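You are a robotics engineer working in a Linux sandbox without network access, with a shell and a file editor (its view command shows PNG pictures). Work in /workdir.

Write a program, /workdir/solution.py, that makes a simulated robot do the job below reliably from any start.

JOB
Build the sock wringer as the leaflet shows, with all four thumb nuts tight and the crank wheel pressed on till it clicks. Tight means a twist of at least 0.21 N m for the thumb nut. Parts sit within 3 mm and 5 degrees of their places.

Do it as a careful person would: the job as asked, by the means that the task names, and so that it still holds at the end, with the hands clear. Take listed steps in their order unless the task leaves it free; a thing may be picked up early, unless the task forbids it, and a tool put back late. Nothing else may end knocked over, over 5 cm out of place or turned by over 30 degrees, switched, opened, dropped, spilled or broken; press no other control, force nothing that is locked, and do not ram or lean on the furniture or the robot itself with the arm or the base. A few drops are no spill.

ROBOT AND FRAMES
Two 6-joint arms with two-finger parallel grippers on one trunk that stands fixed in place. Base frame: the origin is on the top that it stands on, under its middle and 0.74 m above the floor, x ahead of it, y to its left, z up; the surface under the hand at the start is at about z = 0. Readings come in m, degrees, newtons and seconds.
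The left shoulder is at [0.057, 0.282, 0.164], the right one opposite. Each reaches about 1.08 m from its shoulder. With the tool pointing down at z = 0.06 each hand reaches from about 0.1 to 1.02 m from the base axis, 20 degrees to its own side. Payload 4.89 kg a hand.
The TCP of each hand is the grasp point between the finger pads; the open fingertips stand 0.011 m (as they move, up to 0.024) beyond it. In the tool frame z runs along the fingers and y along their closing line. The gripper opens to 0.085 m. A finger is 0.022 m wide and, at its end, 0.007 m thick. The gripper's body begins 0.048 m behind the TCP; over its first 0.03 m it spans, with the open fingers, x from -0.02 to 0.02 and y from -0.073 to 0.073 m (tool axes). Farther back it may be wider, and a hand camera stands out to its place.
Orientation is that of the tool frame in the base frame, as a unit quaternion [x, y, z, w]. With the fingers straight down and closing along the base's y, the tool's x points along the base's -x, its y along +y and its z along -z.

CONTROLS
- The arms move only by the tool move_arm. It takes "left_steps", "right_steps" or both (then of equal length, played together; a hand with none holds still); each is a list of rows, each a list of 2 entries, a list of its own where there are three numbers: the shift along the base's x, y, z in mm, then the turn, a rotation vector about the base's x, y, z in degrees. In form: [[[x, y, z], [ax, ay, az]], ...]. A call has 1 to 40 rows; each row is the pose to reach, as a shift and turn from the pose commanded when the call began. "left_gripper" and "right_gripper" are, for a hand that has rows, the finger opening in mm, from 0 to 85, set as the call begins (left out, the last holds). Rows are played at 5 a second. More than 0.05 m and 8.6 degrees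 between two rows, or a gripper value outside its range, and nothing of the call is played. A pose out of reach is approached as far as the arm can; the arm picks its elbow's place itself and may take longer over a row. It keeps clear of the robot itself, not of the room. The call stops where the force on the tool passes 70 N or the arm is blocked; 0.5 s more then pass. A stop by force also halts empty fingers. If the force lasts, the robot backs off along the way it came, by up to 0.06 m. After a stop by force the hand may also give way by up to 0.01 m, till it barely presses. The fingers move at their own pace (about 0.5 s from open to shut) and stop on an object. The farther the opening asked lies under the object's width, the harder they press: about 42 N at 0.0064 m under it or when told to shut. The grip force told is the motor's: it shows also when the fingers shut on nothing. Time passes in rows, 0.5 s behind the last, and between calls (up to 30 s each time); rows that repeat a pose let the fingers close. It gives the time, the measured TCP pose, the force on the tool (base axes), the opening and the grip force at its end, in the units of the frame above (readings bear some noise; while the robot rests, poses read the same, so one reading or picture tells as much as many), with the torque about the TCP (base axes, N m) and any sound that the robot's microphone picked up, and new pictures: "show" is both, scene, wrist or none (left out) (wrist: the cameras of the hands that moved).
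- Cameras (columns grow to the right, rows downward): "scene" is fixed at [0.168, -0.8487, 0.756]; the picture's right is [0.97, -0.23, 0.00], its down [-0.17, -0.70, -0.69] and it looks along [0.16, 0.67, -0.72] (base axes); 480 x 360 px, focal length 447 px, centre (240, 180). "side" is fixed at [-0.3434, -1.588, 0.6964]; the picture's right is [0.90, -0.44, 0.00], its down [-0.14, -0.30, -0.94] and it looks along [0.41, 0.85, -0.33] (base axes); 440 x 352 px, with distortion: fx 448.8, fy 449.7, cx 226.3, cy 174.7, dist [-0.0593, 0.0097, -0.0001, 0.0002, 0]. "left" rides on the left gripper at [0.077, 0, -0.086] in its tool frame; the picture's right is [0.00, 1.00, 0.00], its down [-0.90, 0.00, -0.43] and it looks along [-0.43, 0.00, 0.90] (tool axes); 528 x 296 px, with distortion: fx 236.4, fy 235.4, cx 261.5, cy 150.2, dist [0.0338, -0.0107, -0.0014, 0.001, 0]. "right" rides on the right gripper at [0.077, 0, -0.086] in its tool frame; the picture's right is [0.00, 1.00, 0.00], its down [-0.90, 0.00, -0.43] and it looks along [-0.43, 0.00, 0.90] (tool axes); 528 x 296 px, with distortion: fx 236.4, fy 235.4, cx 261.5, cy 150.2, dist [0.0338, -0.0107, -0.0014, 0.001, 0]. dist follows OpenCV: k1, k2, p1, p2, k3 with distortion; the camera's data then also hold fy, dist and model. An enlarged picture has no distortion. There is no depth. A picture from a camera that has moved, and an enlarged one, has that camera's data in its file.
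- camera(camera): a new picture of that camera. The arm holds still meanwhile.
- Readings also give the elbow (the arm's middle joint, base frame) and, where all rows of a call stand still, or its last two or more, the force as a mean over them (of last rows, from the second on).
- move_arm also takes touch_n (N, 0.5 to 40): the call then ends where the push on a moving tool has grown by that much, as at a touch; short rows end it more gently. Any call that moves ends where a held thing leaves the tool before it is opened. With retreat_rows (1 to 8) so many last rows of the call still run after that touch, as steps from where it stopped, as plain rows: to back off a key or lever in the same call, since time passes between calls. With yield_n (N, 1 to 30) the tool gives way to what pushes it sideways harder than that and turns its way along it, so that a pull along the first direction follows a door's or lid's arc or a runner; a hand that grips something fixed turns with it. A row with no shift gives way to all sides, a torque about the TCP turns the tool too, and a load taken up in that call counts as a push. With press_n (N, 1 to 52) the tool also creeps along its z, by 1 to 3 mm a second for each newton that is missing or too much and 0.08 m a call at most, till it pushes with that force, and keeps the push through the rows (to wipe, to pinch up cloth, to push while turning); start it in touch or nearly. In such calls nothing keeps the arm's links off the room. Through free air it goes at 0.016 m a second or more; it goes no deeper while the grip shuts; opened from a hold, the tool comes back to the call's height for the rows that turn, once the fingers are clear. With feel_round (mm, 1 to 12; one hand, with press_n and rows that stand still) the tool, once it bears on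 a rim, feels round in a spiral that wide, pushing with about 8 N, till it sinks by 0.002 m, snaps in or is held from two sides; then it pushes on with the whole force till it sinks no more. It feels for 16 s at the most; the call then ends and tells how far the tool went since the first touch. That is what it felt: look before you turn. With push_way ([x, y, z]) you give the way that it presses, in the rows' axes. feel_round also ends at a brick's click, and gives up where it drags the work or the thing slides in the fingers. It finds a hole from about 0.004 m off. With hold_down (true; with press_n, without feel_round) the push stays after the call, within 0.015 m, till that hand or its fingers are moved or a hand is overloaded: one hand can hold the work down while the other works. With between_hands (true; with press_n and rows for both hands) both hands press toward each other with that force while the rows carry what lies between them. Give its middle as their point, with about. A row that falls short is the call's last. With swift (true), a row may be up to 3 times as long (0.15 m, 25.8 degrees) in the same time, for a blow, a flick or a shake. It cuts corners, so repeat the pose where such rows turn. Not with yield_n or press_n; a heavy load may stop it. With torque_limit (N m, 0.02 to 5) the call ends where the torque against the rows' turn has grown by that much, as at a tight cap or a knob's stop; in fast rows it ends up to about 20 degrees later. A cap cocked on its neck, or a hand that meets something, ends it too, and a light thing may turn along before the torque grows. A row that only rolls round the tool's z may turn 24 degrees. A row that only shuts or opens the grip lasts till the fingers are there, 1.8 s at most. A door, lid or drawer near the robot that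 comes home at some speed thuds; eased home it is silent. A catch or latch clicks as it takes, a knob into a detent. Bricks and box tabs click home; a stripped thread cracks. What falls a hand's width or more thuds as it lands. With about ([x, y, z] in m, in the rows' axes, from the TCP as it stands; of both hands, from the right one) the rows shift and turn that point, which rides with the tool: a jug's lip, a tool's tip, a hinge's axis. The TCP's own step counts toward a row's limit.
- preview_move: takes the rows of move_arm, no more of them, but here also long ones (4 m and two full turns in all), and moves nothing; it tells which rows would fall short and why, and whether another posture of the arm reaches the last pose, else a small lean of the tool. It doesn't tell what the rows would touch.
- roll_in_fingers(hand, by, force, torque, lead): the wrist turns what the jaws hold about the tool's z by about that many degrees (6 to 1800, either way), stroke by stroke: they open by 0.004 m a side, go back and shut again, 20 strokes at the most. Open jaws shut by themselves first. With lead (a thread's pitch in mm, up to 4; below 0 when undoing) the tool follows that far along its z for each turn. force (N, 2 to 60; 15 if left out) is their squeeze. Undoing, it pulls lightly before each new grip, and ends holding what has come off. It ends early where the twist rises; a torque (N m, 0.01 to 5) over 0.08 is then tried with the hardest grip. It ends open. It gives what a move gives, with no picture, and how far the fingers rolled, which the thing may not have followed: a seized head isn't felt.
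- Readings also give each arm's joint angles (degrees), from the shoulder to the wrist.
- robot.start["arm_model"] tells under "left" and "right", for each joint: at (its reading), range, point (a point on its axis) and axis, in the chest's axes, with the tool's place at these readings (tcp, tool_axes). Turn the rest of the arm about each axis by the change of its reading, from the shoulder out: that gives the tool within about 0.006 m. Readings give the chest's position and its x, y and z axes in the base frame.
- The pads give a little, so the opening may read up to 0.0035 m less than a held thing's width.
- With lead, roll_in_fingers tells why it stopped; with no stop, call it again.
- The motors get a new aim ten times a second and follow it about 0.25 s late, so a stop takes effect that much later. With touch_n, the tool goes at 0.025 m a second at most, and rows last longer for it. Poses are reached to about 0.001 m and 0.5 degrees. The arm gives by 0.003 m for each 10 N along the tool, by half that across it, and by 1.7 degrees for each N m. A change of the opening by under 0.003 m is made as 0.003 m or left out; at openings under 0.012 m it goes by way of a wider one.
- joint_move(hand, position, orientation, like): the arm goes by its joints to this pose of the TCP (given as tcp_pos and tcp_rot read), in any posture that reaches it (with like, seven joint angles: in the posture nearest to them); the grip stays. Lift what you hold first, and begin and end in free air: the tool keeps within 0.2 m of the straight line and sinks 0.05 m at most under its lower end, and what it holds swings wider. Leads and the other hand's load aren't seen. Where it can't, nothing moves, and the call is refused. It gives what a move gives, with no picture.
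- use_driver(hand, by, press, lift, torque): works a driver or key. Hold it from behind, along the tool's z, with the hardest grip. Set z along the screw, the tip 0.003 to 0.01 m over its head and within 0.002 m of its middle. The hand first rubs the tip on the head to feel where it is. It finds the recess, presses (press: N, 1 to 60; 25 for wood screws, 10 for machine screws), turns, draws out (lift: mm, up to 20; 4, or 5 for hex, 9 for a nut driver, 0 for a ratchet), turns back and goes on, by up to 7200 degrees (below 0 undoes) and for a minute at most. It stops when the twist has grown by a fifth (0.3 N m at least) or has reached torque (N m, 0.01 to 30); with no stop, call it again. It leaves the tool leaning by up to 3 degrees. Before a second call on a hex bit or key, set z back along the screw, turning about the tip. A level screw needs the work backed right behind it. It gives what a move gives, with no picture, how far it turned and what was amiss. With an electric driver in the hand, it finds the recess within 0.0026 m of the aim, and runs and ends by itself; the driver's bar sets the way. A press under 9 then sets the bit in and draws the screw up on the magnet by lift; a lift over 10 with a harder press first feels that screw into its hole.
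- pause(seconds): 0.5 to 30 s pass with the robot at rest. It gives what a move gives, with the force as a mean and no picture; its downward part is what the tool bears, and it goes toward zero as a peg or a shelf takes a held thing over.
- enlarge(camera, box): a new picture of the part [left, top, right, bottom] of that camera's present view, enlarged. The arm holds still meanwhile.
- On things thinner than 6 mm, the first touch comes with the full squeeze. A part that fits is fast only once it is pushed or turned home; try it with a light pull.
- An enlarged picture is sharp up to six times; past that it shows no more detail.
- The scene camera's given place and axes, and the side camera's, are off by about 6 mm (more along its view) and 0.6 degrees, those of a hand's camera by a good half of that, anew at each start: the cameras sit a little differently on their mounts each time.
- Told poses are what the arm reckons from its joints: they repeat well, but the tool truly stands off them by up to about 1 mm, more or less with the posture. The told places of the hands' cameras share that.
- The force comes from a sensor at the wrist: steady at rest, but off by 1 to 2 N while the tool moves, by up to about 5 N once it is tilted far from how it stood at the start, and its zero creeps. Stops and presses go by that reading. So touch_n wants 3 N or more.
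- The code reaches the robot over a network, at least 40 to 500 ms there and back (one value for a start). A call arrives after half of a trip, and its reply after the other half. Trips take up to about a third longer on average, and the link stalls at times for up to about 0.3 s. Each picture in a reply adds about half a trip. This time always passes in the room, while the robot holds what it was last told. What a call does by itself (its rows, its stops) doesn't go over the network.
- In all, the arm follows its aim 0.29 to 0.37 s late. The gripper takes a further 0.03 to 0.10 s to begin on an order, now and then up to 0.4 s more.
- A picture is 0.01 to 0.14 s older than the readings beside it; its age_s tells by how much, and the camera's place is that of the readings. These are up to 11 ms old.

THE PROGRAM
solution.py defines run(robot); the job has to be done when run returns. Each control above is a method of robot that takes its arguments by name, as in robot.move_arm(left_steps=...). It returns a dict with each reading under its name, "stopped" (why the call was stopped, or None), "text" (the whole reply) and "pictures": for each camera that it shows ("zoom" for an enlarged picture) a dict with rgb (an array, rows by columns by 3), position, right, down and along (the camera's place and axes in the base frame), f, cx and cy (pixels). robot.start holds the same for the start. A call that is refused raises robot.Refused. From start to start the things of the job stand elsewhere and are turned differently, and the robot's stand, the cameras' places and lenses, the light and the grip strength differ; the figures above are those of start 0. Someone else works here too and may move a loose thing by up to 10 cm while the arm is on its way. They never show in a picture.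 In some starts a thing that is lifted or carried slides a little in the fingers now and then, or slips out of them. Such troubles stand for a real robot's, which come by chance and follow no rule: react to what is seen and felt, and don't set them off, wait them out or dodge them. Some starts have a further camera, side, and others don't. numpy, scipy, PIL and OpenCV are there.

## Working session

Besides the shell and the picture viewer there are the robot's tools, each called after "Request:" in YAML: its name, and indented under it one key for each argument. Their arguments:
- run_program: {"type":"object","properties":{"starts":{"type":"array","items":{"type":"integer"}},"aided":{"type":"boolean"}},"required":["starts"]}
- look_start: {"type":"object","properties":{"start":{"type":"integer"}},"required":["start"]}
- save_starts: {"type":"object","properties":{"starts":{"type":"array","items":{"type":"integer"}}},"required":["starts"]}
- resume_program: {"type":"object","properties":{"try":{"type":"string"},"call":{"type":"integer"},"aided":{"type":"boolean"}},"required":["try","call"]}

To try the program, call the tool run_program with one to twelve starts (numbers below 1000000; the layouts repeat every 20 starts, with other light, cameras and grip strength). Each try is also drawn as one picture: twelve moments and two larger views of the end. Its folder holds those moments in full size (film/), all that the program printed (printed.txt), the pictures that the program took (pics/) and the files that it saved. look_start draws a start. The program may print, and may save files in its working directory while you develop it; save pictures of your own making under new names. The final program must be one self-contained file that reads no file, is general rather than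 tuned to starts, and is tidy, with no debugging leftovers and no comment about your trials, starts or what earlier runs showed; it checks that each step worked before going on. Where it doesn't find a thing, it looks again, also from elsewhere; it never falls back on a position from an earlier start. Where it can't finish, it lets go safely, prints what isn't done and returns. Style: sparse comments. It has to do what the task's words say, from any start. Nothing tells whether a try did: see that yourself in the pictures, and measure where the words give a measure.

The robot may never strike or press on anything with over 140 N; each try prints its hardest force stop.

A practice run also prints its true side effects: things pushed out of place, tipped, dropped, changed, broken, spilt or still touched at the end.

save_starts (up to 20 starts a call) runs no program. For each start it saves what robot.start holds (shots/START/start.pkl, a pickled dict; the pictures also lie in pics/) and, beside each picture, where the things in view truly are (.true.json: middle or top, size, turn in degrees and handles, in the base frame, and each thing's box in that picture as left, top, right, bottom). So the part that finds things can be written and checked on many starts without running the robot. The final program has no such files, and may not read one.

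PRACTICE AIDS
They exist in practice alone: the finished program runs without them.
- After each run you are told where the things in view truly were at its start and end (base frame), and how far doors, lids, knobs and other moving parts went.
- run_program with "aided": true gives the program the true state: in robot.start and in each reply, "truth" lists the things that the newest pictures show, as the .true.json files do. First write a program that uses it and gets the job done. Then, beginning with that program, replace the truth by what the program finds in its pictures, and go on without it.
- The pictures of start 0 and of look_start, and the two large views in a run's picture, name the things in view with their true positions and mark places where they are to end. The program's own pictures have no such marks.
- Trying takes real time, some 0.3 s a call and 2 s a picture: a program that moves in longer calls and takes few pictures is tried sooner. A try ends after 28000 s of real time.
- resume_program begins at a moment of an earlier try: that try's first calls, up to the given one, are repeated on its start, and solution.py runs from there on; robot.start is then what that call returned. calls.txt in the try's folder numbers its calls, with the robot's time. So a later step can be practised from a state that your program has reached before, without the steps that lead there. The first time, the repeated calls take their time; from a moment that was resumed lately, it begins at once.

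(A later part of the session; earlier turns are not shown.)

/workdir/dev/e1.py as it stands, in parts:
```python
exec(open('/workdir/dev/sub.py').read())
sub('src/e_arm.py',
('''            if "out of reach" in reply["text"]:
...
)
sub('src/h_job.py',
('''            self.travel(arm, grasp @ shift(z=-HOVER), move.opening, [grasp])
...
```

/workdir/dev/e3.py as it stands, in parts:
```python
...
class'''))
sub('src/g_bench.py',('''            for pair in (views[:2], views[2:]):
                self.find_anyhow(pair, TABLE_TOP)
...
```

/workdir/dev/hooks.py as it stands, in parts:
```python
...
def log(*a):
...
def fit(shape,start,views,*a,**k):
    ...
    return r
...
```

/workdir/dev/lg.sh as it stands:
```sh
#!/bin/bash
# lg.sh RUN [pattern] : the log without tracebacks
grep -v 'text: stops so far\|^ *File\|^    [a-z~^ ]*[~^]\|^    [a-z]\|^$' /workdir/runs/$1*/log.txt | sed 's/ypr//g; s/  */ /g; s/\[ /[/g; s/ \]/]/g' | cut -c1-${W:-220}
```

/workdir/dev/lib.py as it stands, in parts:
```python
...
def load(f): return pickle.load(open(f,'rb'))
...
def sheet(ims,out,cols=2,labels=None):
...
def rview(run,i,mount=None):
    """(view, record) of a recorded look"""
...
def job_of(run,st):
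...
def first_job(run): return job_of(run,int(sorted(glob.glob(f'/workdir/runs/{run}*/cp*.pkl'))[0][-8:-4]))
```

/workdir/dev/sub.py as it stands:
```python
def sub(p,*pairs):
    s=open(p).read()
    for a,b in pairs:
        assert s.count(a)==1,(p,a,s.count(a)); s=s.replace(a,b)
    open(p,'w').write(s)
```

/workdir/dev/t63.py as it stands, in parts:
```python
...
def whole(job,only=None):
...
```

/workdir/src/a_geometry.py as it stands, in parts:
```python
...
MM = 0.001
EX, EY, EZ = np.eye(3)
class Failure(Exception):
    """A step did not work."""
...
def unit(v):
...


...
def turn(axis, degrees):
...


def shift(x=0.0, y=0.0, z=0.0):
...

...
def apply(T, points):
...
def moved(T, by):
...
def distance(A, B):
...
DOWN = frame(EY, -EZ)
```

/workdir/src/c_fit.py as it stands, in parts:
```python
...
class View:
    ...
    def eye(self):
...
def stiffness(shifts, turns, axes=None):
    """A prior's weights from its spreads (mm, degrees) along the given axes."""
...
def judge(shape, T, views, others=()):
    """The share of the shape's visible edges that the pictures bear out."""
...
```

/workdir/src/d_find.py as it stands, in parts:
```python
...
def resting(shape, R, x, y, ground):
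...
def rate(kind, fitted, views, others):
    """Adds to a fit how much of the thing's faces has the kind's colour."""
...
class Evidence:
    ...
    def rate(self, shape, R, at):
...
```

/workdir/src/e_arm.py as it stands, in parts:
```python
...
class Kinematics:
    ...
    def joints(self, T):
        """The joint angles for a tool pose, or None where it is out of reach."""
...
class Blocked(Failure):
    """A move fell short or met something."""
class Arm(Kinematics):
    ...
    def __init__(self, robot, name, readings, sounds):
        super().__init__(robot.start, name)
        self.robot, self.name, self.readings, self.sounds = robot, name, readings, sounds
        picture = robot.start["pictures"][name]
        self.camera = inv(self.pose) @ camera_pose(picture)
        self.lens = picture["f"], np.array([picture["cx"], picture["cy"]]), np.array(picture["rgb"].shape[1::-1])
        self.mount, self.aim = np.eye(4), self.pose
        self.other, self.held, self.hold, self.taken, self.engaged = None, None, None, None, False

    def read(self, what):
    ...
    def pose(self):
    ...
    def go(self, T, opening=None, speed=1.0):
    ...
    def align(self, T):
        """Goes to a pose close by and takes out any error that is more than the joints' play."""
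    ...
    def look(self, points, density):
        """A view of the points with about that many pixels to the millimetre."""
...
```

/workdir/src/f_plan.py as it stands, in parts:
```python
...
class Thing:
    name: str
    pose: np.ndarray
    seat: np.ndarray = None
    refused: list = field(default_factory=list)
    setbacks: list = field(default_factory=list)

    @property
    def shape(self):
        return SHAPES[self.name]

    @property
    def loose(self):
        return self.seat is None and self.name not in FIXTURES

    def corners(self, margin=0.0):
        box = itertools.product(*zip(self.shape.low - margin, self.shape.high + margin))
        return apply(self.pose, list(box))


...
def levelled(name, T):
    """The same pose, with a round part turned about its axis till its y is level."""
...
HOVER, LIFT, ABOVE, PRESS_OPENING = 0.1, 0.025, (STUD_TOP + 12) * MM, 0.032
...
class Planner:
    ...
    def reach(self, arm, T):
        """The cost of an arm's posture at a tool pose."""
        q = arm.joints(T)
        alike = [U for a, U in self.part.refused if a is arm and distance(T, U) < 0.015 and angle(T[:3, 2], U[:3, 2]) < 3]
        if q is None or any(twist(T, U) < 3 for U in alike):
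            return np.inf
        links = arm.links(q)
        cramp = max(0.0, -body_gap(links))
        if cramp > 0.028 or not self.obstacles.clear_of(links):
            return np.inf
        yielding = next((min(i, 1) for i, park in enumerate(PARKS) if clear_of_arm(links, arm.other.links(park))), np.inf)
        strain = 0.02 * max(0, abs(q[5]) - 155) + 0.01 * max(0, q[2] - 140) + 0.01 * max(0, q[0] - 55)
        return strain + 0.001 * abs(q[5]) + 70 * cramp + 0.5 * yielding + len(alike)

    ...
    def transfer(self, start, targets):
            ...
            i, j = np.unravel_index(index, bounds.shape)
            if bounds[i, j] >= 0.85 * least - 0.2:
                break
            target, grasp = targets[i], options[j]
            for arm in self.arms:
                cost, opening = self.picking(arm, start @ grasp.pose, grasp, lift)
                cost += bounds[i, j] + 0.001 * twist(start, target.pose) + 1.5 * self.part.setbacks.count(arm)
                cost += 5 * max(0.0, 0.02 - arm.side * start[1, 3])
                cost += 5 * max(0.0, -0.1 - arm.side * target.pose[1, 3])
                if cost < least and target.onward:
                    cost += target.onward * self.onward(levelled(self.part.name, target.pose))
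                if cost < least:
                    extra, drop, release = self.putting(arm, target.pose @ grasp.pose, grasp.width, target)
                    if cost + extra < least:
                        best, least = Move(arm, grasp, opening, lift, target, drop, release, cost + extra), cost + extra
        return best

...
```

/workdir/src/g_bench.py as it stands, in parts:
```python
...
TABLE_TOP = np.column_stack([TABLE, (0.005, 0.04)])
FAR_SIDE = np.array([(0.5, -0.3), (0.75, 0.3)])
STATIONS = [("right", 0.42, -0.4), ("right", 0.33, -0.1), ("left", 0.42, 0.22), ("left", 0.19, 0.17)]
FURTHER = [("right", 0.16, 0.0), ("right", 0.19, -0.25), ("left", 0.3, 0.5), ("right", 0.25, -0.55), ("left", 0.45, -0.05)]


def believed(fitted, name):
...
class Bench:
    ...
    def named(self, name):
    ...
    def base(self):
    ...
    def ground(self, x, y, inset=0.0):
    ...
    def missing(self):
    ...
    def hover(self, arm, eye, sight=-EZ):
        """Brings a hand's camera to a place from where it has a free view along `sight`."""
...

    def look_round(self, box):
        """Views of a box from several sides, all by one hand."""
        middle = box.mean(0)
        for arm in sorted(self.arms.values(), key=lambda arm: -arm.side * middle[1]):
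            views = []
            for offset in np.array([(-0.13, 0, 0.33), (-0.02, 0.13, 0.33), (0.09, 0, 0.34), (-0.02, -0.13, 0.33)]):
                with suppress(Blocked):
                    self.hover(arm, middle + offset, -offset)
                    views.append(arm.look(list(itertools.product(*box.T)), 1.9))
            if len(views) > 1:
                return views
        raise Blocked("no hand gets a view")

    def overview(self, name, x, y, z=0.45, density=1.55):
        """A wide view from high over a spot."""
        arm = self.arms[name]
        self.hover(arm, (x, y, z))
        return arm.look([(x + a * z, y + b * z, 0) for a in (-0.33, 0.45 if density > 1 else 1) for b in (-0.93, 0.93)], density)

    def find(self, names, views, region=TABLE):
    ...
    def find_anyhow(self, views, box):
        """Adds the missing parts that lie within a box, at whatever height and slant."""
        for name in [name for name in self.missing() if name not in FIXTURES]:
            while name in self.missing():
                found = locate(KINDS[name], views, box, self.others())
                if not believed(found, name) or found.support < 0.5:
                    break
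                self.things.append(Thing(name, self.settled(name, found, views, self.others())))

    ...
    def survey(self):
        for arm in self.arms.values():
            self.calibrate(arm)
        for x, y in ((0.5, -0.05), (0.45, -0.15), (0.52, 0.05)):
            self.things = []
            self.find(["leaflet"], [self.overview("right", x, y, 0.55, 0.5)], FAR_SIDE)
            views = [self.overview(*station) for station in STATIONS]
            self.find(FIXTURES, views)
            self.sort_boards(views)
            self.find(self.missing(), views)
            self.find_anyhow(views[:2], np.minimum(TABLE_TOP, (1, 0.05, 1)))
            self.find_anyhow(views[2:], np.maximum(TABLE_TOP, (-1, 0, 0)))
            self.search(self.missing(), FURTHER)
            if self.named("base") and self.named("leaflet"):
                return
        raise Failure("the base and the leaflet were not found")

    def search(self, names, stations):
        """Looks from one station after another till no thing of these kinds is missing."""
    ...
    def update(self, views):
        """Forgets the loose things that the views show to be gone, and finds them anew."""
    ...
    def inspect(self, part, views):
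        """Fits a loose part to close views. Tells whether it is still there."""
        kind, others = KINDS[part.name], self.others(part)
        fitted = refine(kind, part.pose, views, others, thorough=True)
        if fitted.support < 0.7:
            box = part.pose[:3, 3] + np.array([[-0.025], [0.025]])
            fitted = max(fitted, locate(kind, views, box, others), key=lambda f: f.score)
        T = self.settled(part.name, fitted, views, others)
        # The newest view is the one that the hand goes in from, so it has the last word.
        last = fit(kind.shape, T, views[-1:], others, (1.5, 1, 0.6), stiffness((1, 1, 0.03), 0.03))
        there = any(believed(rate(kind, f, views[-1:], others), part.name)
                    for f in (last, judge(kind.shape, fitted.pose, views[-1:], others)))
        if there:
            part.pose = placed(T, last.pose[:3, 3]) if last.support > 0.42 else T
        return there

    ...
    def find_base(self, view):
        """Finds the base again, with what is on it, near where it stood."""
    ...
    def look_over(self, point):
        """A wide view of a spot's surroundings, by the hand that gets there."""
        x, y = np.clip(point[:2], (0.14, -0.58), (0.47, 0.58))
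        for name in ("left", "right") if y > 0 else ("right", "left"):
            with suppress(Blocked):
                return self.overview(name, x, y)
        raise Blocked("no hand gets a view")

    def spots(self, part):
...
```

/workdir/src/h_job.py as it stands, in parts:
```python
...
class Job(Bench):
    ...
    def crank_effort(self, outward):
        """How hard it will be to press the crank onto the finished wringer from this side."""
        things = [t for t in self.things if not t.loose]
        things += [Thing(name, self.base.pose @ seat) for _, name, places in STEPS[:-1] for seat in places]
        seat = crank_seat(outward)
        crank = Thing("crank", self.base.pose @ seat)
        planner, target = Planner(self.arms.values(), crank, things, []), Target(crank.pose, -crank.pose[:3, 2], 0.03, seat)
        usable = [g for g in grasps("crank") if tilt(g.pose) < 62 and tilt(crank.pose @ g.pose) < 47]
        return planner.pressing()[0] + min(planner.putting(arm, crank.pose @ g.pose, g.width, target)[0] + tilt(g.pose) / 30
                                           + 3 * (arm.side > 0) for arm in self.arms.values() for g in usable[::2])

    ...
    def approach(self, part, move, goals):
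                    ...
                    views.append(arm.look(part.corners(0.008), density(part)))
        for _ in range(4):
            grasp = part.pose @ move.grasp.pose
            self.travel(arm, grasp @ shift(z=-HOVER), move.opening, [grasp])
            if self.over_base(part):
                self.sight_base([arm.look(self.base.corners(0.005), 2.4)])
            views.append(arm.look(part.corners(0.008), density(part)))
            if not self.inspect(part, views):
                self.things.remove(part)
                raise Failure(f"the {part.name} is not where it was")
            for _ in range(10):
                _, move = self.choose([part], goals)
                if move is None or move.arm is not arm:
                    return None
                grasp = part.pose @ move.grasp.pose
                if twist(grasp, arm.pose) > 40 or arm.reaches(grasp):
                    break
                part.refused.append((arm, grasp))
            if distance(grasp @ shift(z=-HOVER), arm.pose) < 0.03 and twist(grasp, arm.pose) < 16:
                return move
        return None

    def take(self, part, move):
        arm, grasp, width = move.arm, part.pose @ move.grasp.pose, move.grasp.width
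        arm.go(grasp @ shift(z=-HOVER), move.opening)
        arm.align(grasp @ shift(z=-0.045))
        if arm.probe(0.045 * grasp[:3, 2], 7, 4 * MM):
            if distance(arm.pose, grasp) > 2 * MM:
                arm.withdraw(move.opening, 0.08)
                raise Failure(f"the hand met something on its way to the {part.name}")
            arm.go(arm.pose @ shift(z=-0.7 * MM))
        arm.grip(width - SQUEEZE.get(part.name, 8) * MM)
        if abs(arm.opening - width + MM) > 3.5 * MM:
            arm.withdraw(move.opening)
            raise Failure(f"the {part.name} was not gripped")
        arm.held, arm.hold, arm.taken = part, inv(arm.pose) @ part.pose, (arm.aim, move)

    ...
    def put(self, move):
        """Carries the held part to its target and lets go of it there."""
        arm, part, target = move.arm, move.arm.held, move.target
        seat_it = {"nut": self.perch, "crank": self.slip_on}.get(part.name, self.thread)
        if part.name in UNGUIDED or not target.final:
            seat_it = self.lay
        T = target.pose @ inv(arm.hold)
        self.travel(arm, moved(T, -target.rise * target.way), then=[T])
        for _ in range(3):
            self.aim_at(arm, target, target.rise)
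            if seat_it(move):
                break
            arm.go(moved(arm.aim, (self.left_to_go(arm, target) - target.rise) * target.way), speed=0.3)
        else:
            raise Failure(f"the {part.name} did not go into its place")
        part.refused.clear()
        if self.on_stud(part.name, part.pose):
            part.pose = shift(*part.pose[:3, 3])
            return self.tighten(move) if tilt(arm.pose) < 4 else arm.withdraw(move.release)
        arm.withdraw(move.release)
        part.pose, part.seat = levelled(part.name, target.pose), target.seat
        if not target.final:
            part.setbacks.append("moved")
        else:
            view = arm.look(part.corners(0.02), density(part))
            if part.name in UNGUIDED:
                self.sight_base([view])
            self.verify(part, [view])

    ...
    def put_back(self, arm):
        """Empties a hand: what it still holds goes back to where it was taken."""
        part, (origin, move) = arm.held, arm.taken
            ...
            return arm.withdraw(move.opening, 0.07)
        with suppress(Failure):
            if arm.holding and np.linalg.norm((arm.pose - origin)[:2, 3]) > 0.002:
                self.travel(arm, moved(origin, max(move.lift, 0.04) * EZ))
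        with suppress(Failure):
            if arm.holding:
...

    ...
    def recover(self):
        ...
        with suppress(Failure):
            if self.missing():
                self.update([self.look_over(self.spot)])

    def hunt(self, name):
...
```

```bash
cd /workdir && python3 - <<'E'
import sys; sys.path.insert(0,'dev')
from sub import sub
sub('src/g_bench.py',
("""        last = fit(kind.shape, T, views[-1:], others, (1.5, 1, 0.6), stiffness((1, 1, 0.03), 0.03))
        there = any(believed(rate(kind, f, views[-1:], others), part.name)
                    for f in (last, judge(kind.shape, fitted.pose, views[-1:], others)))
""","""        last = max((fit(kind.shape, T, views[-1:], others, (4, 2.5, 1.5, 1, 0.6)[first:], stiffness((spread, spread, 0.03), 0.03))
                    for first, spread in ((2, 1), (0, 3))), key=lambda f: f.support)
        # Glare can hide a part's colour, so clear edges alone will do.
        there = any(f.support > 0.55 or believed(rate(kind, f, views[-1:], others), part.name)
                    for f in (last, judge(kind.shape, fitted.pose, views[-1:], others)))
"""))
sub('src/f_plan.py',
("    refused: list = field(default_factory=list)\n",""),
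("[U for a, U in self.part.refused if a is arm and distance(T, U)","[U for U in arm.failed if distance(T, U)"))
sub('src/e_arm.py',
("self.mount, self.aim = np.eye(4), self.pose\n","self.mount, self.aim, self.failed = np.eye(4), self.pose, []\n"))
sub('src/h_job.py',
("""                self.things.remove(part)
                raise Failure(f"the {part.name} is not where it was")""","""                self.things.remove(part)
                arm.failed.append(grasp)
                raise Failure(f"the {part.name} is not where it was")"""),
("part.refused.append((arm, grasp))","arm.failed.append(grasp)"),
("""        arm.go(grasp @ shift(z=-HOVER), move.opening)
        arm.align(grasp @ shift(z=-0.045))
""","""        arm.failed.append(grasp)
        arm.go(grasp @ shift(z=-HOVER), move.opening)
        arm.align(grasp @ shift(z=-0.045))
"""),
("""        arm.held, arm.hold, arm.taken = part,""","""        arm.failed.pop()
        arm.held, arm.hold, arm.taken = part,"""),
("        part.refused.clear()\n","        arm.failed, arm.other.failed = [], []\n"))
E
grep -n refused src/*.py dev/t62.py dev/t63.py dev/t56.py dev/hooks.py | cut -c1-160
cat > dev/t75.py <<'E'
exec(open('/workdir/dev/lib.py').read())
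import re
# replays every inspect of the given runs
for r in sorted(sum((glob.glob(f'runs/{a}*') for a in sys.argv[1:]),[])):
    run=os.path.basename(r); L=open(r+'/log.txt').read().split('\n'); out=[]
    for k,l in enumerate(L):
        m=re.search(r'refine inspect ([a-z ]+) \[([\d, ]+)\]',l)
        if not m: continue
        was=next(x for x in L[k:] if 'inspect ->' in x); was='True' in was
        ids=[int(x) for x in m[2].split(',')]; vs=[rview(run,i) for i in ids]; job=job_of(run,vs[-1][1]['state']); views=[v for v,_ in vs]
        p=np.array([float(x) for x in re.search(r'n\d+ \[([^\]]+)\]',l)[1].split()])*MM
        part=min([t for t in job.named(m[1]) if t.loose],key=lambda t:np.linalg.norm(t.pose[:3,3]-p))
        now=job.inspect(part,views)
        nxt=next((x for x in L[k:k+8] if 'choose -> [' in x),None); d=0
        if was and nxt: d=np.linalg.norm(np.array([float(x) for x in re.search(r'\[[a-z ]+\[([^\]]+)\]',nxt)[1].split()])-part.pose[:3,3]/MM)
        if now!=was or d>0.6: out.append((m[1],ids[-1],was,bool(now),round(float(d),1)))
    print(run,out,flush=True)
E
(python3 dev/t75.py 036_start9 036_start8 > /tmp/a.txt 2>&1 &  python3 dev/t75.py 036_start1 034 > /tmp/b.txt 2>&1; wait); cat /tmp/a.txt /tmp/b.txt | cut -c1-400
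```

```text
036_start82 []
036_start88 []
036_start90 [('tray', 19, True, True, 1.1), ('crank', 134, True, True, 1.4)]
036_start94 [('drive roller', 43, True, True, 0.7)]
036_start96 [('nut', 123, False, True, 0.0), ('nut', 130, False, True, 0.0), ('nut', 137, False, True, 0.0), ('nut', 146, False, True, 0.0)]
036_start99 []
034_start60 []
034_start63 []
034_start65 [('nut', 108, False, True, 0.0), ('nut', 116, True, True, 0.7), ('nut', 118, True, True, 0.9), ('nut', 179, True, True, 0.7)]
034_start67 []
036_start101 []
036_start105 []
036_start107 []
036_start118 [('spring', 76, True, True, 0.7), ('crank', 120, False, True, 0.0), ('crank', 127, False, True, 0.0), ('crank', 134, False, True, 0.0), ('crank', 141, False, True, 0.0)]
```

```bash
cd /workdir && W=330 dev/lg.sh 036_start96 | grep -E "detect (lower|drive|bridge|tray|crank)|update lower|update drive|choose -> \[lower" | head -12; for s in 88 90 94 82 107; do grep -o "fingers rolled: [0-9.]*" runs/036_start$s/log.txt | cut -d' ' -f3 | tr '\n' ' '; echo; done
```

```text
 48 40.4 detect drive roller [4, 5, 6, 7] 1.7s [Fit(0.79/0.98 n276 [291.4 -425. 25.7] [179.9 87.5 -90.1])]
 48 40.4 detect lower roller [4, 5, 6, 7] 2.1s [Fit(0.65/0.82 n132 [221.6 -429.7 19.1] [-37.5 86.4 51.8])]
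 48 40.4 detect bridge [4, 5, 6, 7] 2.7s [Fit(0.78/0.95 n459 [378.8 -425.1 12.5] [-90. -0. 0.])]
 48 40.4 detect tray [4, 5, 6, 7] 5.9s [Fit(0.89/0.73 n139 [507.9 -440. 12.6] [-77.9 -0.1 0.2])]
 48 40.4 detect crank [4, 5, 6, 7] 52.3s [Fit(0.86/0.74 n199 [477.7 -573.5 18.3] [57.7 -0.4 -0.9])]
 183 257.1 choose -> [lower roller[222.9 -425. 24.9] [90. 89.8 180.], Move(right w36 o48 rel48 drop0 cost2.81 final lean12 at [345.6 -130.4 46.] [0. 75. 90.])] 2.9s
 191 269.7 choose -> [lower roller[222.7 -425. 25.7] [89.9 89.6 -180.], Move(right w36 o48 rel48 drop0 cost2.53 final lean4 at [345.6 -130.4 46.] [0. 75. 90.])] 2.6s
 196 281.1 choose -> [lower roller[222.9 -424.6 25.7] [-89.8 89.7 -0.], Move(right w36 o48 rel48 drop0 cost2.48 final lean4 at [345.6 -130.4 46.] [0. 75. 90.])] 2.3s
1020.0 900.0 255.0 1050.0 900.0 229.0 1060.0 900.0 229.0 1050.0 900.0 229.0 
1040.0 900.0 226.0 1050.0 900.0 226.0 1060.0 900.0 252.0 1060.0 900.0 200.0 
1050.0 900.0 209.0 1060.0 900.0 209.0 1050.0 900.0 229.0 1070.0 890.0 260.0 
1060.0 900.0 202.0 1040.0 900.0 228.0 1050.0 900.0 202.0 1040.0 900.0 279.0 
1050.0 900.0 228.0 1050.0 900.0 224.0 1050.0 900.0 199.0 1050.0 900.0 224.0 
```

```bash
cd /workdir && cat > dev/t76.py <<'E'
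exec(open('/workdir/dev/lib.py').read())
run='030_start49'; ims=[];lab=[]
for i in (1,2,4,5,6,7):
    v,d=rview(run,i); s=760/v.rgb.shape[1]; ims.append(cv2.resize(v.rgb,None,fx=s,fy=s,interpolation=cv2.INTER_AREA)[:300]); lab.append(f"{i} {d['arm']} sat {(v.rgb.min(-1)>245).mean():.2f}")
sheet(ims,'pics/a.png',2,lab)
E
python3 dev/t76.py; W=250 dev/lg.sh 030_start49 | head -22
```

```text
 4 3.1 pads d[1.17 1.16 -7.22] r[-0.05 0.46 0.02] 0.76
 8 7.5 pads d[-0.79 -2.97 -4.64] r[-0.1 0.24 0.04] 0.89
 48 39.5 detect leaflet [3] 0.0s ..
 48 39.5 detect base [4, 5, 6, 7] 2.9s [Fit(0.38/0.28 n507 [346.6 -31.1 -0.] [-89.9 0. 0.])]
 48 39.5 detect parts board [4, 5, 6, 7] 1.9s [Fit(0.72/0.82 n113 [344.3 254.8 4.] [-0.1 -0. -0.])]
 48 39.5 detect roller board [4, 5, 6, 7] 1.8s [Fit(0.60/0.58 n186 [351.2 -335.2 4.] [-0.1 -0. -0.])]
 48 39.5 detect drive roller [4, 5, 6, 7] 1.1s [Fit(0.76/0.87 n281 [291. -325.1 25.2] [-177.3 87.1 -87.1])]
 48 39.5 detect lower roller [4, 5, 6, 7] 1.6s [Fit(0.90/0.22 n141 [223.4 -323.9 27.5] [36. 89.6 126.2])]
 48 39.5 detect bridge [4, 5, 6, 7] 2.9s [Fit(0.70/0.54 n457 [378.8 -325.1 12.7] [-90.1 -0. 0.1])]
 48 39.5 detect tray [4, 5, 6, 7] 2.5s [Fit(0.50/0.72 n86 [547.1 113.7 6.2] [-89.3 3.4 13.8])]
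 48 39.5 detect block [4, 5, 6, 7] 8.4s [Fit(0.93/0.95 n96 [429.2 147.2 27.5] [-82. 0.1 0.4]), Fit(0.92/0.94 n96 [444.6 227.9 28.1] [0.1 1.3 -0.]), Fit(0.89/0.95 n142 [444.9 282. 27.7] [-0. 0. 0.4]), Fit(0.87/0.94 n158 [445. 335.9 27.4] [0. -0.1 0.4]
 48 39.5 detect crank [4, 5, 6, 7] 47.9s [Fit(0.25/0.98 n107 [80.9 26.8 18.4] [-93.1 -26.1 5.9])]
 48 39.5 detect nut [4, 5, 6, 7] 2.6s [Fit(0.88/0.98 n57 [223.2 225.7 15.2] [3.1 -3.8 2.7]), Fit(0.85/1.00 n82 [222.7 285.2 15.4] [0. 0. -0.1]), Fit(0.73/0.87 n90 [188.8 379.6 10.9] [165. 44.6 0.9]), Fit(0.69/0.91 n177 [371.5 122.7 11.1] [-90. 40.6 0
 48 39.5 detect spring [4, 5, 6, 7] 1.7s [Fit(0.86/0.94 n104 [278.9 168.4 15.5] [-2.3 -0.2 2.4]), Fit(0.85/0.95 n110 [295.8 259. 15.4] [-2.8 0.5 -1.1]), Fit(0.85/0.70 n54 [403. 375.1 15.3] [-0.9 -0.3 -1.]), Fit(0.61/0.81 n42 [461. 113.9 9.4] [-2.4 88
 48 39.5 detect plate [4, 5, 6, 7] 14.9s [Fit(0.90/0.94 n180 [361.9 306.4 11.] [62.7 0.1 -1.3]), Fit(0.88/0.94 n195 [345. 195. 11.6] [-90. 0.1 2.1])]
 48 39.5 locate crank [4, 5] 3.1s Fit(0.71/0.76 n176 [477.6 -420.5 26.1] [-89.4 -0.2 0.6])
 48 39.5 search [leaflet, base] ..
 57 80.3 refine update nut [8] Fit(0.54/0.27 n86 [224.9 284.7 15.4] [0. -0.1 -2.5]) d[2.18 -0.54 -0.06] r[-2.54 -0.13 0.]
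 57 80.3 refine update nut [8] Fit(0.54/0.27 n86 [224.9 284.7 15.4] [0. -0.1 -2.5]) d[2.18 -0.54 -0.06] r[-2.54 -0.13 0.]
 57 80.3 refine update nut [8] Fit(0.02/0.01 n96 [188.6 379.7 11.5] [163.7 44.4 0.9]) d[-0.18 0.24 0.18] r[-0.53 0.39 -0.61]
 57 80.3 refine update nut [8] Fit(0.02/0.01 n96 [188.6 379.7 11.5] [163.7 44.4 0.9]) d[-0.18 0.24 0.18] r[-0.53 0.39 -0.61]
 57 80.3 refine update spring [8] Fit(0.60/0.00 n58 [280.4 167.9 15.8] [0.2 1.3 -2.9]) d[1.52 -0.16 -0.17] r[-2.86 1.31 0.26]
```

View /workdir/pics/a.png

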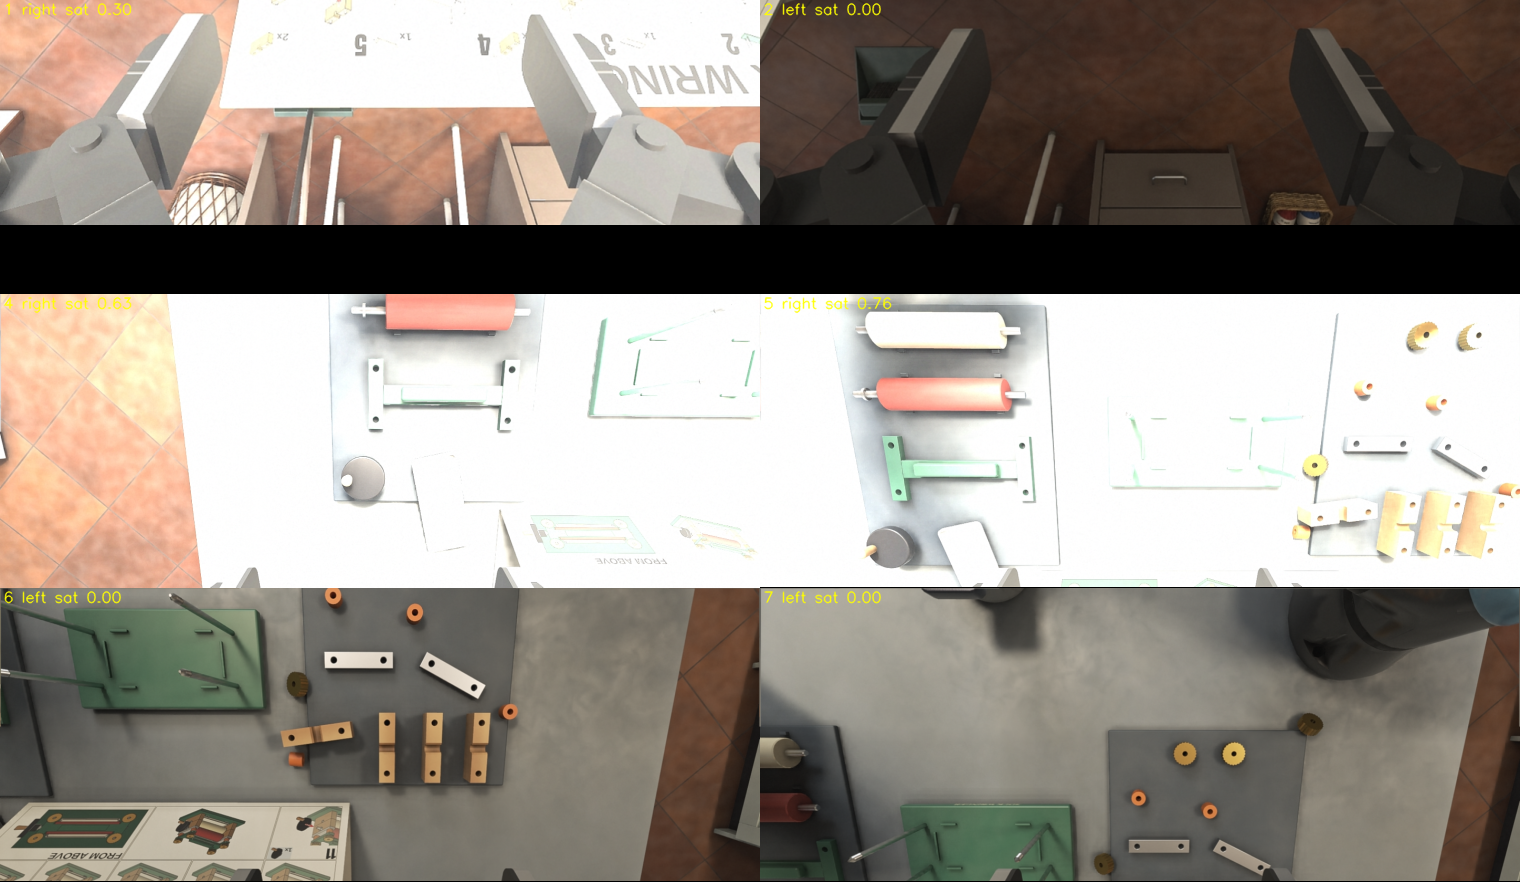

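```bash
cd /workdir && cat > dev/t77.py <<'E'
exec(open('/workdir/dev/lib.py').read())
res={}
for r in sorted(glob.glob('runs/0[1-3]*')):
    for i in range(3,8):
        f=f'{r}/v/{i:03d}.pkl'
        if os.path.exists(f):
            d=load(f)
            if d.get('why')=='overview':
                im=cv2.imdecode(d['png'],1); k=(int(r.split('start')[1]),d['arm']); res.setdefault(k,[]).append(((im.min(-1)>245).mean(),np.median(im)))
v=sorted(((max(a for a,_ in x),np.mean([b for _,b in x]),k) for k,x in res.items()),reverse=True)
print(len(v)); print([(round(a,2),int(b),k) for a,b,k in v[:10]]); print([(int(b),k) for a,b,k in sorted(v,key=lambda x:x[1])[:6]])
E
python3 dev/t77.py; cat dev/t63.py; sed -n 1,60p dev/t62.py
```

```text
92
[(np.float64(0.76), 254, (49, 'right')), (np.float64(0.04), 154, (35, 'left')), (np.float64(0.01), 147, (1, 'left')), (np.float64(0.01), 138, (96, 'left')), (np.float64(0.01), 135, (85, 'left')), (np.float64(0.0), 129, (55, 'left')), (np.float64(0.0), 134, (38, 'right')), (np.float64(0.0), 121, (41, 'left')), (np.float64(0.0), 131, (5, 'right')), (np.float64(0.0), 142, (38, 'left'))]
[(77, (3, 'right')), (78, (60, 'right')), (79, (60, 'left')), (80, (74, 'right')), (81, (62, 'right')), (82, (72, 'right'))]
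"""dry run of the whole job on the 20 layouts"""
exec(open('/workdir/dev/t62.py').read().split("if __name__")[0])
def whole(job,only=None):
    out=[]
    while job.undone()[0][1]:
        title,name,places=job.undone()[0]; seq=[]
        for n in range(8):
            t=time.time(); parts=[t for t in job.named(name) if t.loose]
            if not parts or only and name not in only:
                seat=job.vacant(name,places)[0]; part=parts[0] if parts else Thing(name,seat); job.things+=[part]*(not parts); part.seat=seat; part.pose=job.base.pose@seat; break
            goals=job.goals(name,places); part,m=job.choose(parts,goals)
            if m is None:
                seq.append('FAIL'+str([show(p.pose) for p in parts])); part=parts[0]; part.seat=goals[0].seat; part.pose=goals[0].pose; break
            T=part.pose@m.grasp.pose
            if not m.target.final or m.cost>3 or name=='nut' and m.cost>1.5: seq.append('(%.0f,%.0f) %s%.0f %.0f>%.0f c%.1f %s%.0f>%.0f %.0fs'%(*part.pose[:2,3]*1000,m.arm.name[0],m.grasp.width*1000,tilt(T),tilt(m.target.pose@m.grasp.pose),m.cost,'F' if m.target.final else 'S',angle(part.pose[:3,2],EZ),angle(m.target.pose[:3,2],EZ),time.time()-t))
            if m.target.final and name=='nut':
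                part.pose=moved(shift(*m.target.pose[:3,3]),.0055*EZ); _,m2=job.choose([part],goals)
                if m2 is None or m2.cost>1.5: seq.append('REGRIP '+str(brief(m2)))
            part.pose,part.seat=(m.target.pose,m.target.seat) if m.target.final else (settle(job,name,m.target.pose),None); part.setbacks.append('moved')
            if m.target.final: break
        else:
            seq.append('LOOP'); part.seat=goals[0].seat; part.pose=goals[0].pose
        if seq: out.append(name+': '+' | '.join(seq))
    return out
if __name__=='__main__':
  for s in map(int,sys.argv[2:]):
    job=first_job('034_start67'); leaf=job.named('leaflet'); job.things=[Thing(n,T) for n,T in load(f'/workdir/data/scene{s}.pkl')]
    for t in job.things:
        if t.loose: t.pose=levelled(t.name,resting(t.shape,t.pose,*t.pose[:2,3],job.ground(*t.pose[:2,3]))) if t.name=='nut' else t.pose
    if not job.named('leaflet'): job.things+=leaf
    t=time.time(); o=whole(job,None if sys.argv[1]=='all' else sys.argv[1].split(',')); print(s,'%.0fs'%(time.time()-t),' || '.join(o),flush=True)
"""dry run: every way a dropped part may come to lie"""
exec(open('/workdir/dev/lib.py').read())
def settle(job,name,T):
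    a=angle(T[:3,2],EZ); to={'nut':37 if 5<a<73 else 90 if 73<=a<113 else a,'crank':36 if 5<a<77 else a}.get(name,a)
    if abs(to-a)>1: T=turn(np.cross(EZ,T[:3,2]),to-a)@T if False else placed(turn(np.cross(EZ,T[:3,2]),to-a)@T,T[:3,3])
    return levelled(name,resting(SHAPES[name],T,*T[:2,3],job.ground(*T[:2,3])))
def dry(job,part,places):
    seq=[]; name=part.name
    for n in range(6):
        t=time.time(); _,m=job.choose([part],job.goals(name,places))
        if m is None: return seq+['FAIL']
        seq.append('%s%.0f:%.0f>%.0f %s%.0f(%.0fs)'%(m.arm.name[0],m.grasp.width*1000,tilt(part.pose@m.grasp.pose),tilt(m.target.pose@m.grasp.pose),'F' if m.target.final else 'S',angle(m.target.pose[:3,2],EZ),time.time()-t))
        if m.target.final: return seq
        part.pose=settle(job,name,m.target.pose); part.setbacks.append('moved')
    return seq+['LOOP']
LIES={'nut':[turn(EY,a) for a in (37,90,180)],'spring':[turn(EY,90)],'plate':[turn(EX,90),turn(EX,180)],'block':[turn(EX,90),turn(EX,180),turn(EY,90)],
      'crank':[turn(EY,36)@turn(EZ,s) for s in (0,90,180)]+[turn(EY,90),turn(EY,153)],'tray':[np.eye(4)],'bridge':[np.eye(4),turn(EX,163)],'lower roller':[ALONG],'drive roller':[ALONG]}
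def scene(name):
    job=first_job('034_start67'); all_=job.things; job.things=[t for t in all_ if t.name in FIXTURES]
    for _,n,places in STEPS:
        if n==name: break
        job.things+=[Thing(n,job.base.pose@s,s) for s in places]
    return job,places
if __name__=='__main__':
  for name in sys.argv[1:]:
    for R in LIES[name]:
        for (x,y),yaw in (((.338,.128),20),((.25,-.12),200),((.36,-.34),110)):
            job,places=scene(name); part=Thing(name,levelled(name,resting(SHAPES[name],turn(EZ,yaw)@R,x,y,job.ground(np.float64(x),np.float64(y))))); job.things.append(part)
            print(name,'tilt %.0f'%angle(R[:3,2],EZ),(x,y),' | '.join(dry(job,part,places)),flush=True)
```

```bash
cd /workdir && python3 - <<'E'
import sys; sys.path.insert(0,'dev')
from sub import sub
sub('src/e_arm.py',
("self.other, self.held, self.hold, self.taken, self.engaged = None, None, None, None, False",
 "self.other = self.held = self.hold = self.taken = None\n        self.engaged = self.dazzled = False"))
sub('src/g_bench.py',
("""STATIONS = [("right", 0.42, -0.4), ("right", 0.33, -0.1), ("left", 0.42, 0.22), ("left", 0.19, 0.17)]
FURTHER = [("right", 0.16, 0.0), ("right", 0.19, -0.25), ("left", 0.3, 0.5), ("right", 0.25, -0.55), ("left", 0.45, -0.05)]
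""","""STATIONS = [(0.42, -0.4), (0.33, -0.1), (0.42, 0.22), (0.19, 0.17)]
FURTHER = [(0.16, 0.0), (0.19, -0.25), (0.3, 0.5), (0.25, -0.55), (0.45, 0.02), (0.38, -0.28)]
"""),
("""    def look_round(self, box):""","""    def lookers(self, y):
        \"\"\"The arms whose cameras are not dazzled, the one on this side first.\"\"\"
        arms = sorted(self.arms.values(), key=lambda arm: -arm.side * y)
        return [arm for arm in arms if not arm.dazzled] or arms

    def look_round(self, box):"""),
("for arm in sorted(self.arms.values(), key=lambda arm: -arm.side * middle[1]):","for arm in self.lookers(middle[1]):"),
('''    def overview(self, name, x, y, z=0.45, density=1.55):
        """A wide view from high over a spot."""
        arm = self.arms[name]
        self.hover(arm, (x, y, z))
        return arm.look([(x + a * z, y + b * z, 0) for a in (-0.33, 0.45 if density > 1 else 1) for b in (-0.93, 0.93)], density)
''','''    def overviews(self, stations, z=0.45, ahead=0.45, density=1.55):
        """Wide views from high over those of the stations that a hand gets to."""
        views = []
        for x, y in stations:
            for arm in self.lookers(y):
                with suppress(Blocked):
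                    self.hover(arm, (x, y, z))
                    view = arm.look([(x + a * z, y + b * z, 0) for a in (-0.33, ahead) for b in (-0.93, 0.93)], density)
                    arm.dazzled = bool((view.rgb.min(-1) > 245).mean() > 0.35)
                    if arm.other.dazzled or not arm.dazzled:
                        views.append(view)
                        break
        return views
'''),
("""        for x, y in ((0.5, -0.05), (0.45, -0.15), (0.52, 0.05)):
""","""        for station in ((0.5, -0.05), (0.45, -0.15), (0.52, 0.05)):
"""),
("""[self.overview("right", x, y, 0.55, 0.5)], FAR_SIDE)
            views = [self.overview(*station) for station in STATIONS]
""","""self.overviews([station], 0.55, 1, 0.5), FAR_SIDE)
            views = self.overviews(STATIONS)
"""),
("""            self.find_anyhow(views[:2], np.minimum(TABLE_TOP, (1, 0.05, 1)))
            self.find_anyhow(views[2:], np.maximum(TABLE_TOP, (-1, 0, 0)))
""","""            self.find_anyhow([v for v in views if v.eye[1] < 0], np.minimum(TABLE_TOP, (1, 0.05, 1)))
            self.find_anyhow([v for v in views if v.eye[1] > 0], np.maximum(TABLE_TOP, (-1, 0, 0)))
"""),
("""                with suppress(Blocked):
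                    view = self.overview(*station)
                    self.update([view])
                    self.find_anyhow([view], TABLE_TOP)
""","""                views = self.overviews([station])
                self.update(views)
                self.find_anyhow(views, TABLE_TOP)
"""),
("""            while name in self.missing():
                found = locate""","""            while views and name in self.missing():
                found = locate"""),
('''        """A wide view of a spot's surroundings, by the hand that gets there."""
        x, y = np.clip(point[:2], (0.14, -0.58), (0.47, 0.58))
        for name in ("left", "right") if y > 0 else ("right", "left"):
            with suppress(Blocked):
                return self.overview(name, x, y)
        raise Blocked("no hand gets a view")
''','''        return self.overviews([np.clip(point[:2], (0.14, -0.58), (0.47, 0.58))])
'''))
sub('src/h_job.py',
("""        with suppress(Failure):
            self.find_base(self.look_over(self.base.pose[:3, 3]))
""","""        for view in self.look_over(self.base.pose[:3, 3]):
            self.find_base(view)
"""),
("""        with suppress(Failure):
            if self.missing():
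                self.update([self.look_over(self.spot)])
""","""        if self.missing():
            self.update(self.look_over(self.spot))
"""),
("+ 3 * (arm.side > 0) for arm","+ 3 * (arm is not self.lookers(-1)[0]) for arm"))
sub('src/f_plan.py',
("""                cost += 5 * max(0.0, -0.1 - arm.side * target.pose[1, 3])
""","""                cost += 5 * max(0.0, -0.1 - arm.side * target.pose[1, 3]) + arm.dazzled * (20 if target.final else 5)
"""))
E
grep -n "overview\|look_over" src/*.py dev/hooks.py | cut -c1-170
cat > dev/t78.py <<'E'
"""dry run with one dazzled camera"""
exec(open('/workdir/dev/t63.py').read().split("if __name__=='__main__':")[0])
for s in map(int,sys.argv[2:]):
    job=first_job('034_start67'); leaf=job.named('leaflet'); job.things=[Thing(n,T) for n,T in load(f'/workdir/data/scene{s}.pkl')]
    job.arms[sys.argv[1]].dazzled=True
    if s==9:
        A=job.arms[sys.argv[1]].other
        for x,y in STATIONS+FURTHER:
            R=turn(EY,12)@DOWN; print((x,y),A.joints(moved(R,np.array((x,y,.45))-apply(R,A.camera[:3,3]))) is not None,end='; ')
    for t in job.things:
        if t.loose: t.pose=levelled(t.name,resting(t.shape,t.pose,*t.pose[:2,3],job.ground(*t.pose[:2,3]))) if t.name=='nut' else t.pose
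    if not job.named('leaflet'): job.things+=leaf
    t=time.time(); o=whole(job); print(s,'%.0fs'%(time.time()-t),' || '.join(o),flush=True)
E
(timeout 560 python3 dev/t78.py right 9 18 > /tmp/a.txt 2>&1 & timeout 560 python3 dev/t78.py left 9 7 > /tmp/b.txt 2>&1; wait); cut -c1-1500 /tmp/a.txt /tmp/b.txt
```

```text
src/g_bench.py:97:    def overviews(self, stations, z=0.45, ahead=0.45, density=1.55):
src/g_bench.py:174:            self.find(["leaflet"], self.overviews([station], 0.55, 1, 0.5), FAR_SIDE)
src/g_bench.py:175:            views = self.overviews(STATIONS)
src/g_bench.py:190:                views = self.overviews([station])
src/g_bench.py:285:    def look_over(self, point):
src/g_bench.py:286:        return self.overviews([np.clip(point[:2], (0.14, -0.58), (0.47, 0.58))])
src/h_job.py:390:        for view in self.look_over(self.base.pose[:3, 3]):
src/h_job.py:395:            self.update(self.look_over(self.spot))
(0.42, -0.4) False; (0.33, -0.1) True; (0.42, 0.22) True; (0.19, 0.17) True; (0.16, 0.0) True; (0.19, -0.25) True; (0.3, 0.5) True; (0.25, -0.55) False; (0.45, 0.02) True; (0.38, -0.28) False; 9 108s tray: (516,-323) l56 9>15 c3.1 F7>0 2s || lower roller: (223,-355) l36 24>24 c4.9 F89>90 30s || drive roller: (292,-326) l36 34>4 c3.2 F91>90 6s || plate: (505,170) l18 14>15 c6.2 S1>0 2s || spring: (465,116) l18 2>0 c3.2 S88>90 1s | (160,60) l18 45>45 c7.7 S90>0 5s || nut: (368,119) l28 5>45 c5.6 S40>0 10s || nut: (186,376) l28 30>15 c5.0 S45>60 3s | (300,220) l28 7>30 c1.6 F37>0 1s || crank: (479,-420) l54 30>61 c6.0 F0>90 15s
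18 90s tray: (474,-388) l56 15>15 c3.5 F5>0 2s || lower roller: (215,-431) r36 15>15 c13.1 S91>90 49s || drive roller: (286,-427) l36 8>0 c3.5 F90>90 5s || plate: FAIL['[ 585.4  -248.62    3.94] ypr[88.67  2.91 -3.52]'] || spring: (367,292) l18 45>45 c7.0 S90>180 1s || bridge: (374,-424) l16 15>15 c3.2 F0>0 1s || nut: (48,213) l28 20>15 c2.2 F34>0 5s | REGRIP Move(left w28 o40 rel40 drop0 cost1.73 final lean0) || nut: (141,287) l28 29>30 c2.9 F1>0 2s | REGRIP Move(left w28 o40 rel40 drop0 cost1.84 final lean0)
(0.42, -0.4) True; (0.33, -0.1) True; (0.42, 0.22) False; (0.19, 0.17) True; (0.16, 0.0) True; (0.19, -0.25) True; (0.3, 0.5) False; (0.25, -0.55) True; (0.45, 0.02) True; (0.38, -0.28) True; 9 156s plate: (505,170) r18 14>15 c7.5 S1>0 7s || plate: (451,367) r18 10>0 c8.3 S10>0 3s || spring: (297,257) r18 12>15 c4.0 F27>0 17s || spring: (465,116) r18 2>0 c3.9 S88>90 2s | (160,-60) r18 45>45 c7.7 S90>180 4s || nut: (220,223) r28 0>0 c3.0 F0>0 14s || nut: (221,286) r28 11>15 c3.9 F26>0 33s || nut: (368,119) r28 11>45 c6.8 S40>0 14s || nut: (186,376) r28 60>0 c9.7 S45>105 9s | (300,220) r28 47>45 c9.2 S90>0 8s || crank: (479,-420) r54 45>45 c3.6 F0>90 13s
7 94s lower roller: FAIL['[ 210.98 -435.69   18.86] ypr[ -90.44   89.32 -180.  ]'] || plate: (252,292) r80 14>30 c10.2 S17>0 2s || spring: (275,247) r18 0>0 c3.1 F0>0 3s || nut: (217,190) r28 1>0 c2.8 F1>0 11s || nut: (234,234) r28 10>15 c3.5 F25>0 17s || nut: (50,139) r28 20>30 c3.8 F40>0 11s || crank: (490,-555) r54 45>47 c3.6 F1>90 7s
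```

```bash
cd /workdir && python3 - <<'E'
import sys; sys.path.insert(0,'dev')
from sub import sub
sub('src/g_bench.py',
(", (0.45, 0.02), (0.38, -0.28)]",", (0.45, 0.02)]"),
('''"""Wide views from high over those of the stations that a hand gets to."""
        views = []
        for x, y in stations:
            for arm in self.lookers(y):
                with suppress(Blocked):
''','''"""Wide views from high over the stations, or from as near to them as a hand gets."""
        views = []
        for station in stations:
            for arm in self.lookers(station[1]):
                out = station - arm.shoulder[:2]
                x, y = arm.shoulder[:2] + out * min(1.0, (1 - z) / np.linalg.norm(out))
                with suppress(Blocked):
'''))
E
cat > dev/t79.py <<'E'
exec(open('/workdir/dev/lib.py').read())
job=first_job('034_start67')
for A in job.arms.values():
  for z,S in ((.45,STATIONS+FURTHER),(.55,[(0.5, -0.05), (0.45, -0.15), (0.52, 0.05)])):
    for st in S:
      out=st-A.shoulder[:2]; R=turn(EY,12)@DOWN
      ok=[r for r in np.arange(.4,.7,.01) if A.joints(moved(R,np.array((*(A.shoulder[:2]+unit(out)*r),z))-apply(R,A.camera[:3,3]))) is not None]
      print(A.name,z,st,'dist %.2f max %.2f'%(np.linalg.norm(out),max(ok,default=0)))
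E
python3 dev/t79.py
```

```text
right 0.45 (0.42, -0.4) dist 0.36 max 0.68
right 0.45 (0.33, -0.1) dist 0.42 max 0.69
right 0.45 (0.42, 0.22) dist 0.73 max 0.69
right 0.45 (0.19, 0.17) dist 0.60 max 0.69
right 0.45 (0.16, 0.0) dist 0.43 max 0.69
right 0.45 (0.19, -0.25) dist 0.21 max 0.69
right 0.45 (0.3, 0.5) dist 0.95 max 0.69
right 0.45 (0.25, -0.55) dist 0.23 max 0.69
right 0.45 (0.45, 0.02) dist 0.59 max 0.69
right 0.55 (0.5, -0.05) dist 0.57 max 0.62
right 0.55 (0.45, -0.15) dist 0.47 max 0.62
right 0.55 (0.52, 0.05) dist 0.66 max 0.63
left 0.45 (0.42, -0.4) dist 0.90 max 0.69
left 0.45 (0.33, -0.1) dist 0.59 max 0.69
left 0.45 (0.42, 0.22) dist 0.41 max 0.69
left 0.45 (0.19, 0.17) dist 0.28 max 0.69
left 0.45 (0.16, 0.0) dist 0.43 max 0.69
left 0.45 (0.19, -0.25) dist 0.68 max 0.69
left 0.45 (0.3, 0.5) dist 0.25 max 0.68
left 0.45 (0.25, -0.55) dist 0.99 max 0.69
left 0.45 (0.45, 0.02) dist 0.56 max 0.69
left 0.55 (0.5, -0.05) dist 0.64 max 0.63
left 0.55 (0.45, -0.15) dist 0.69 max 0.65
left 0.55 (0.52, 0.05) dist 0.59 max 0.62
```

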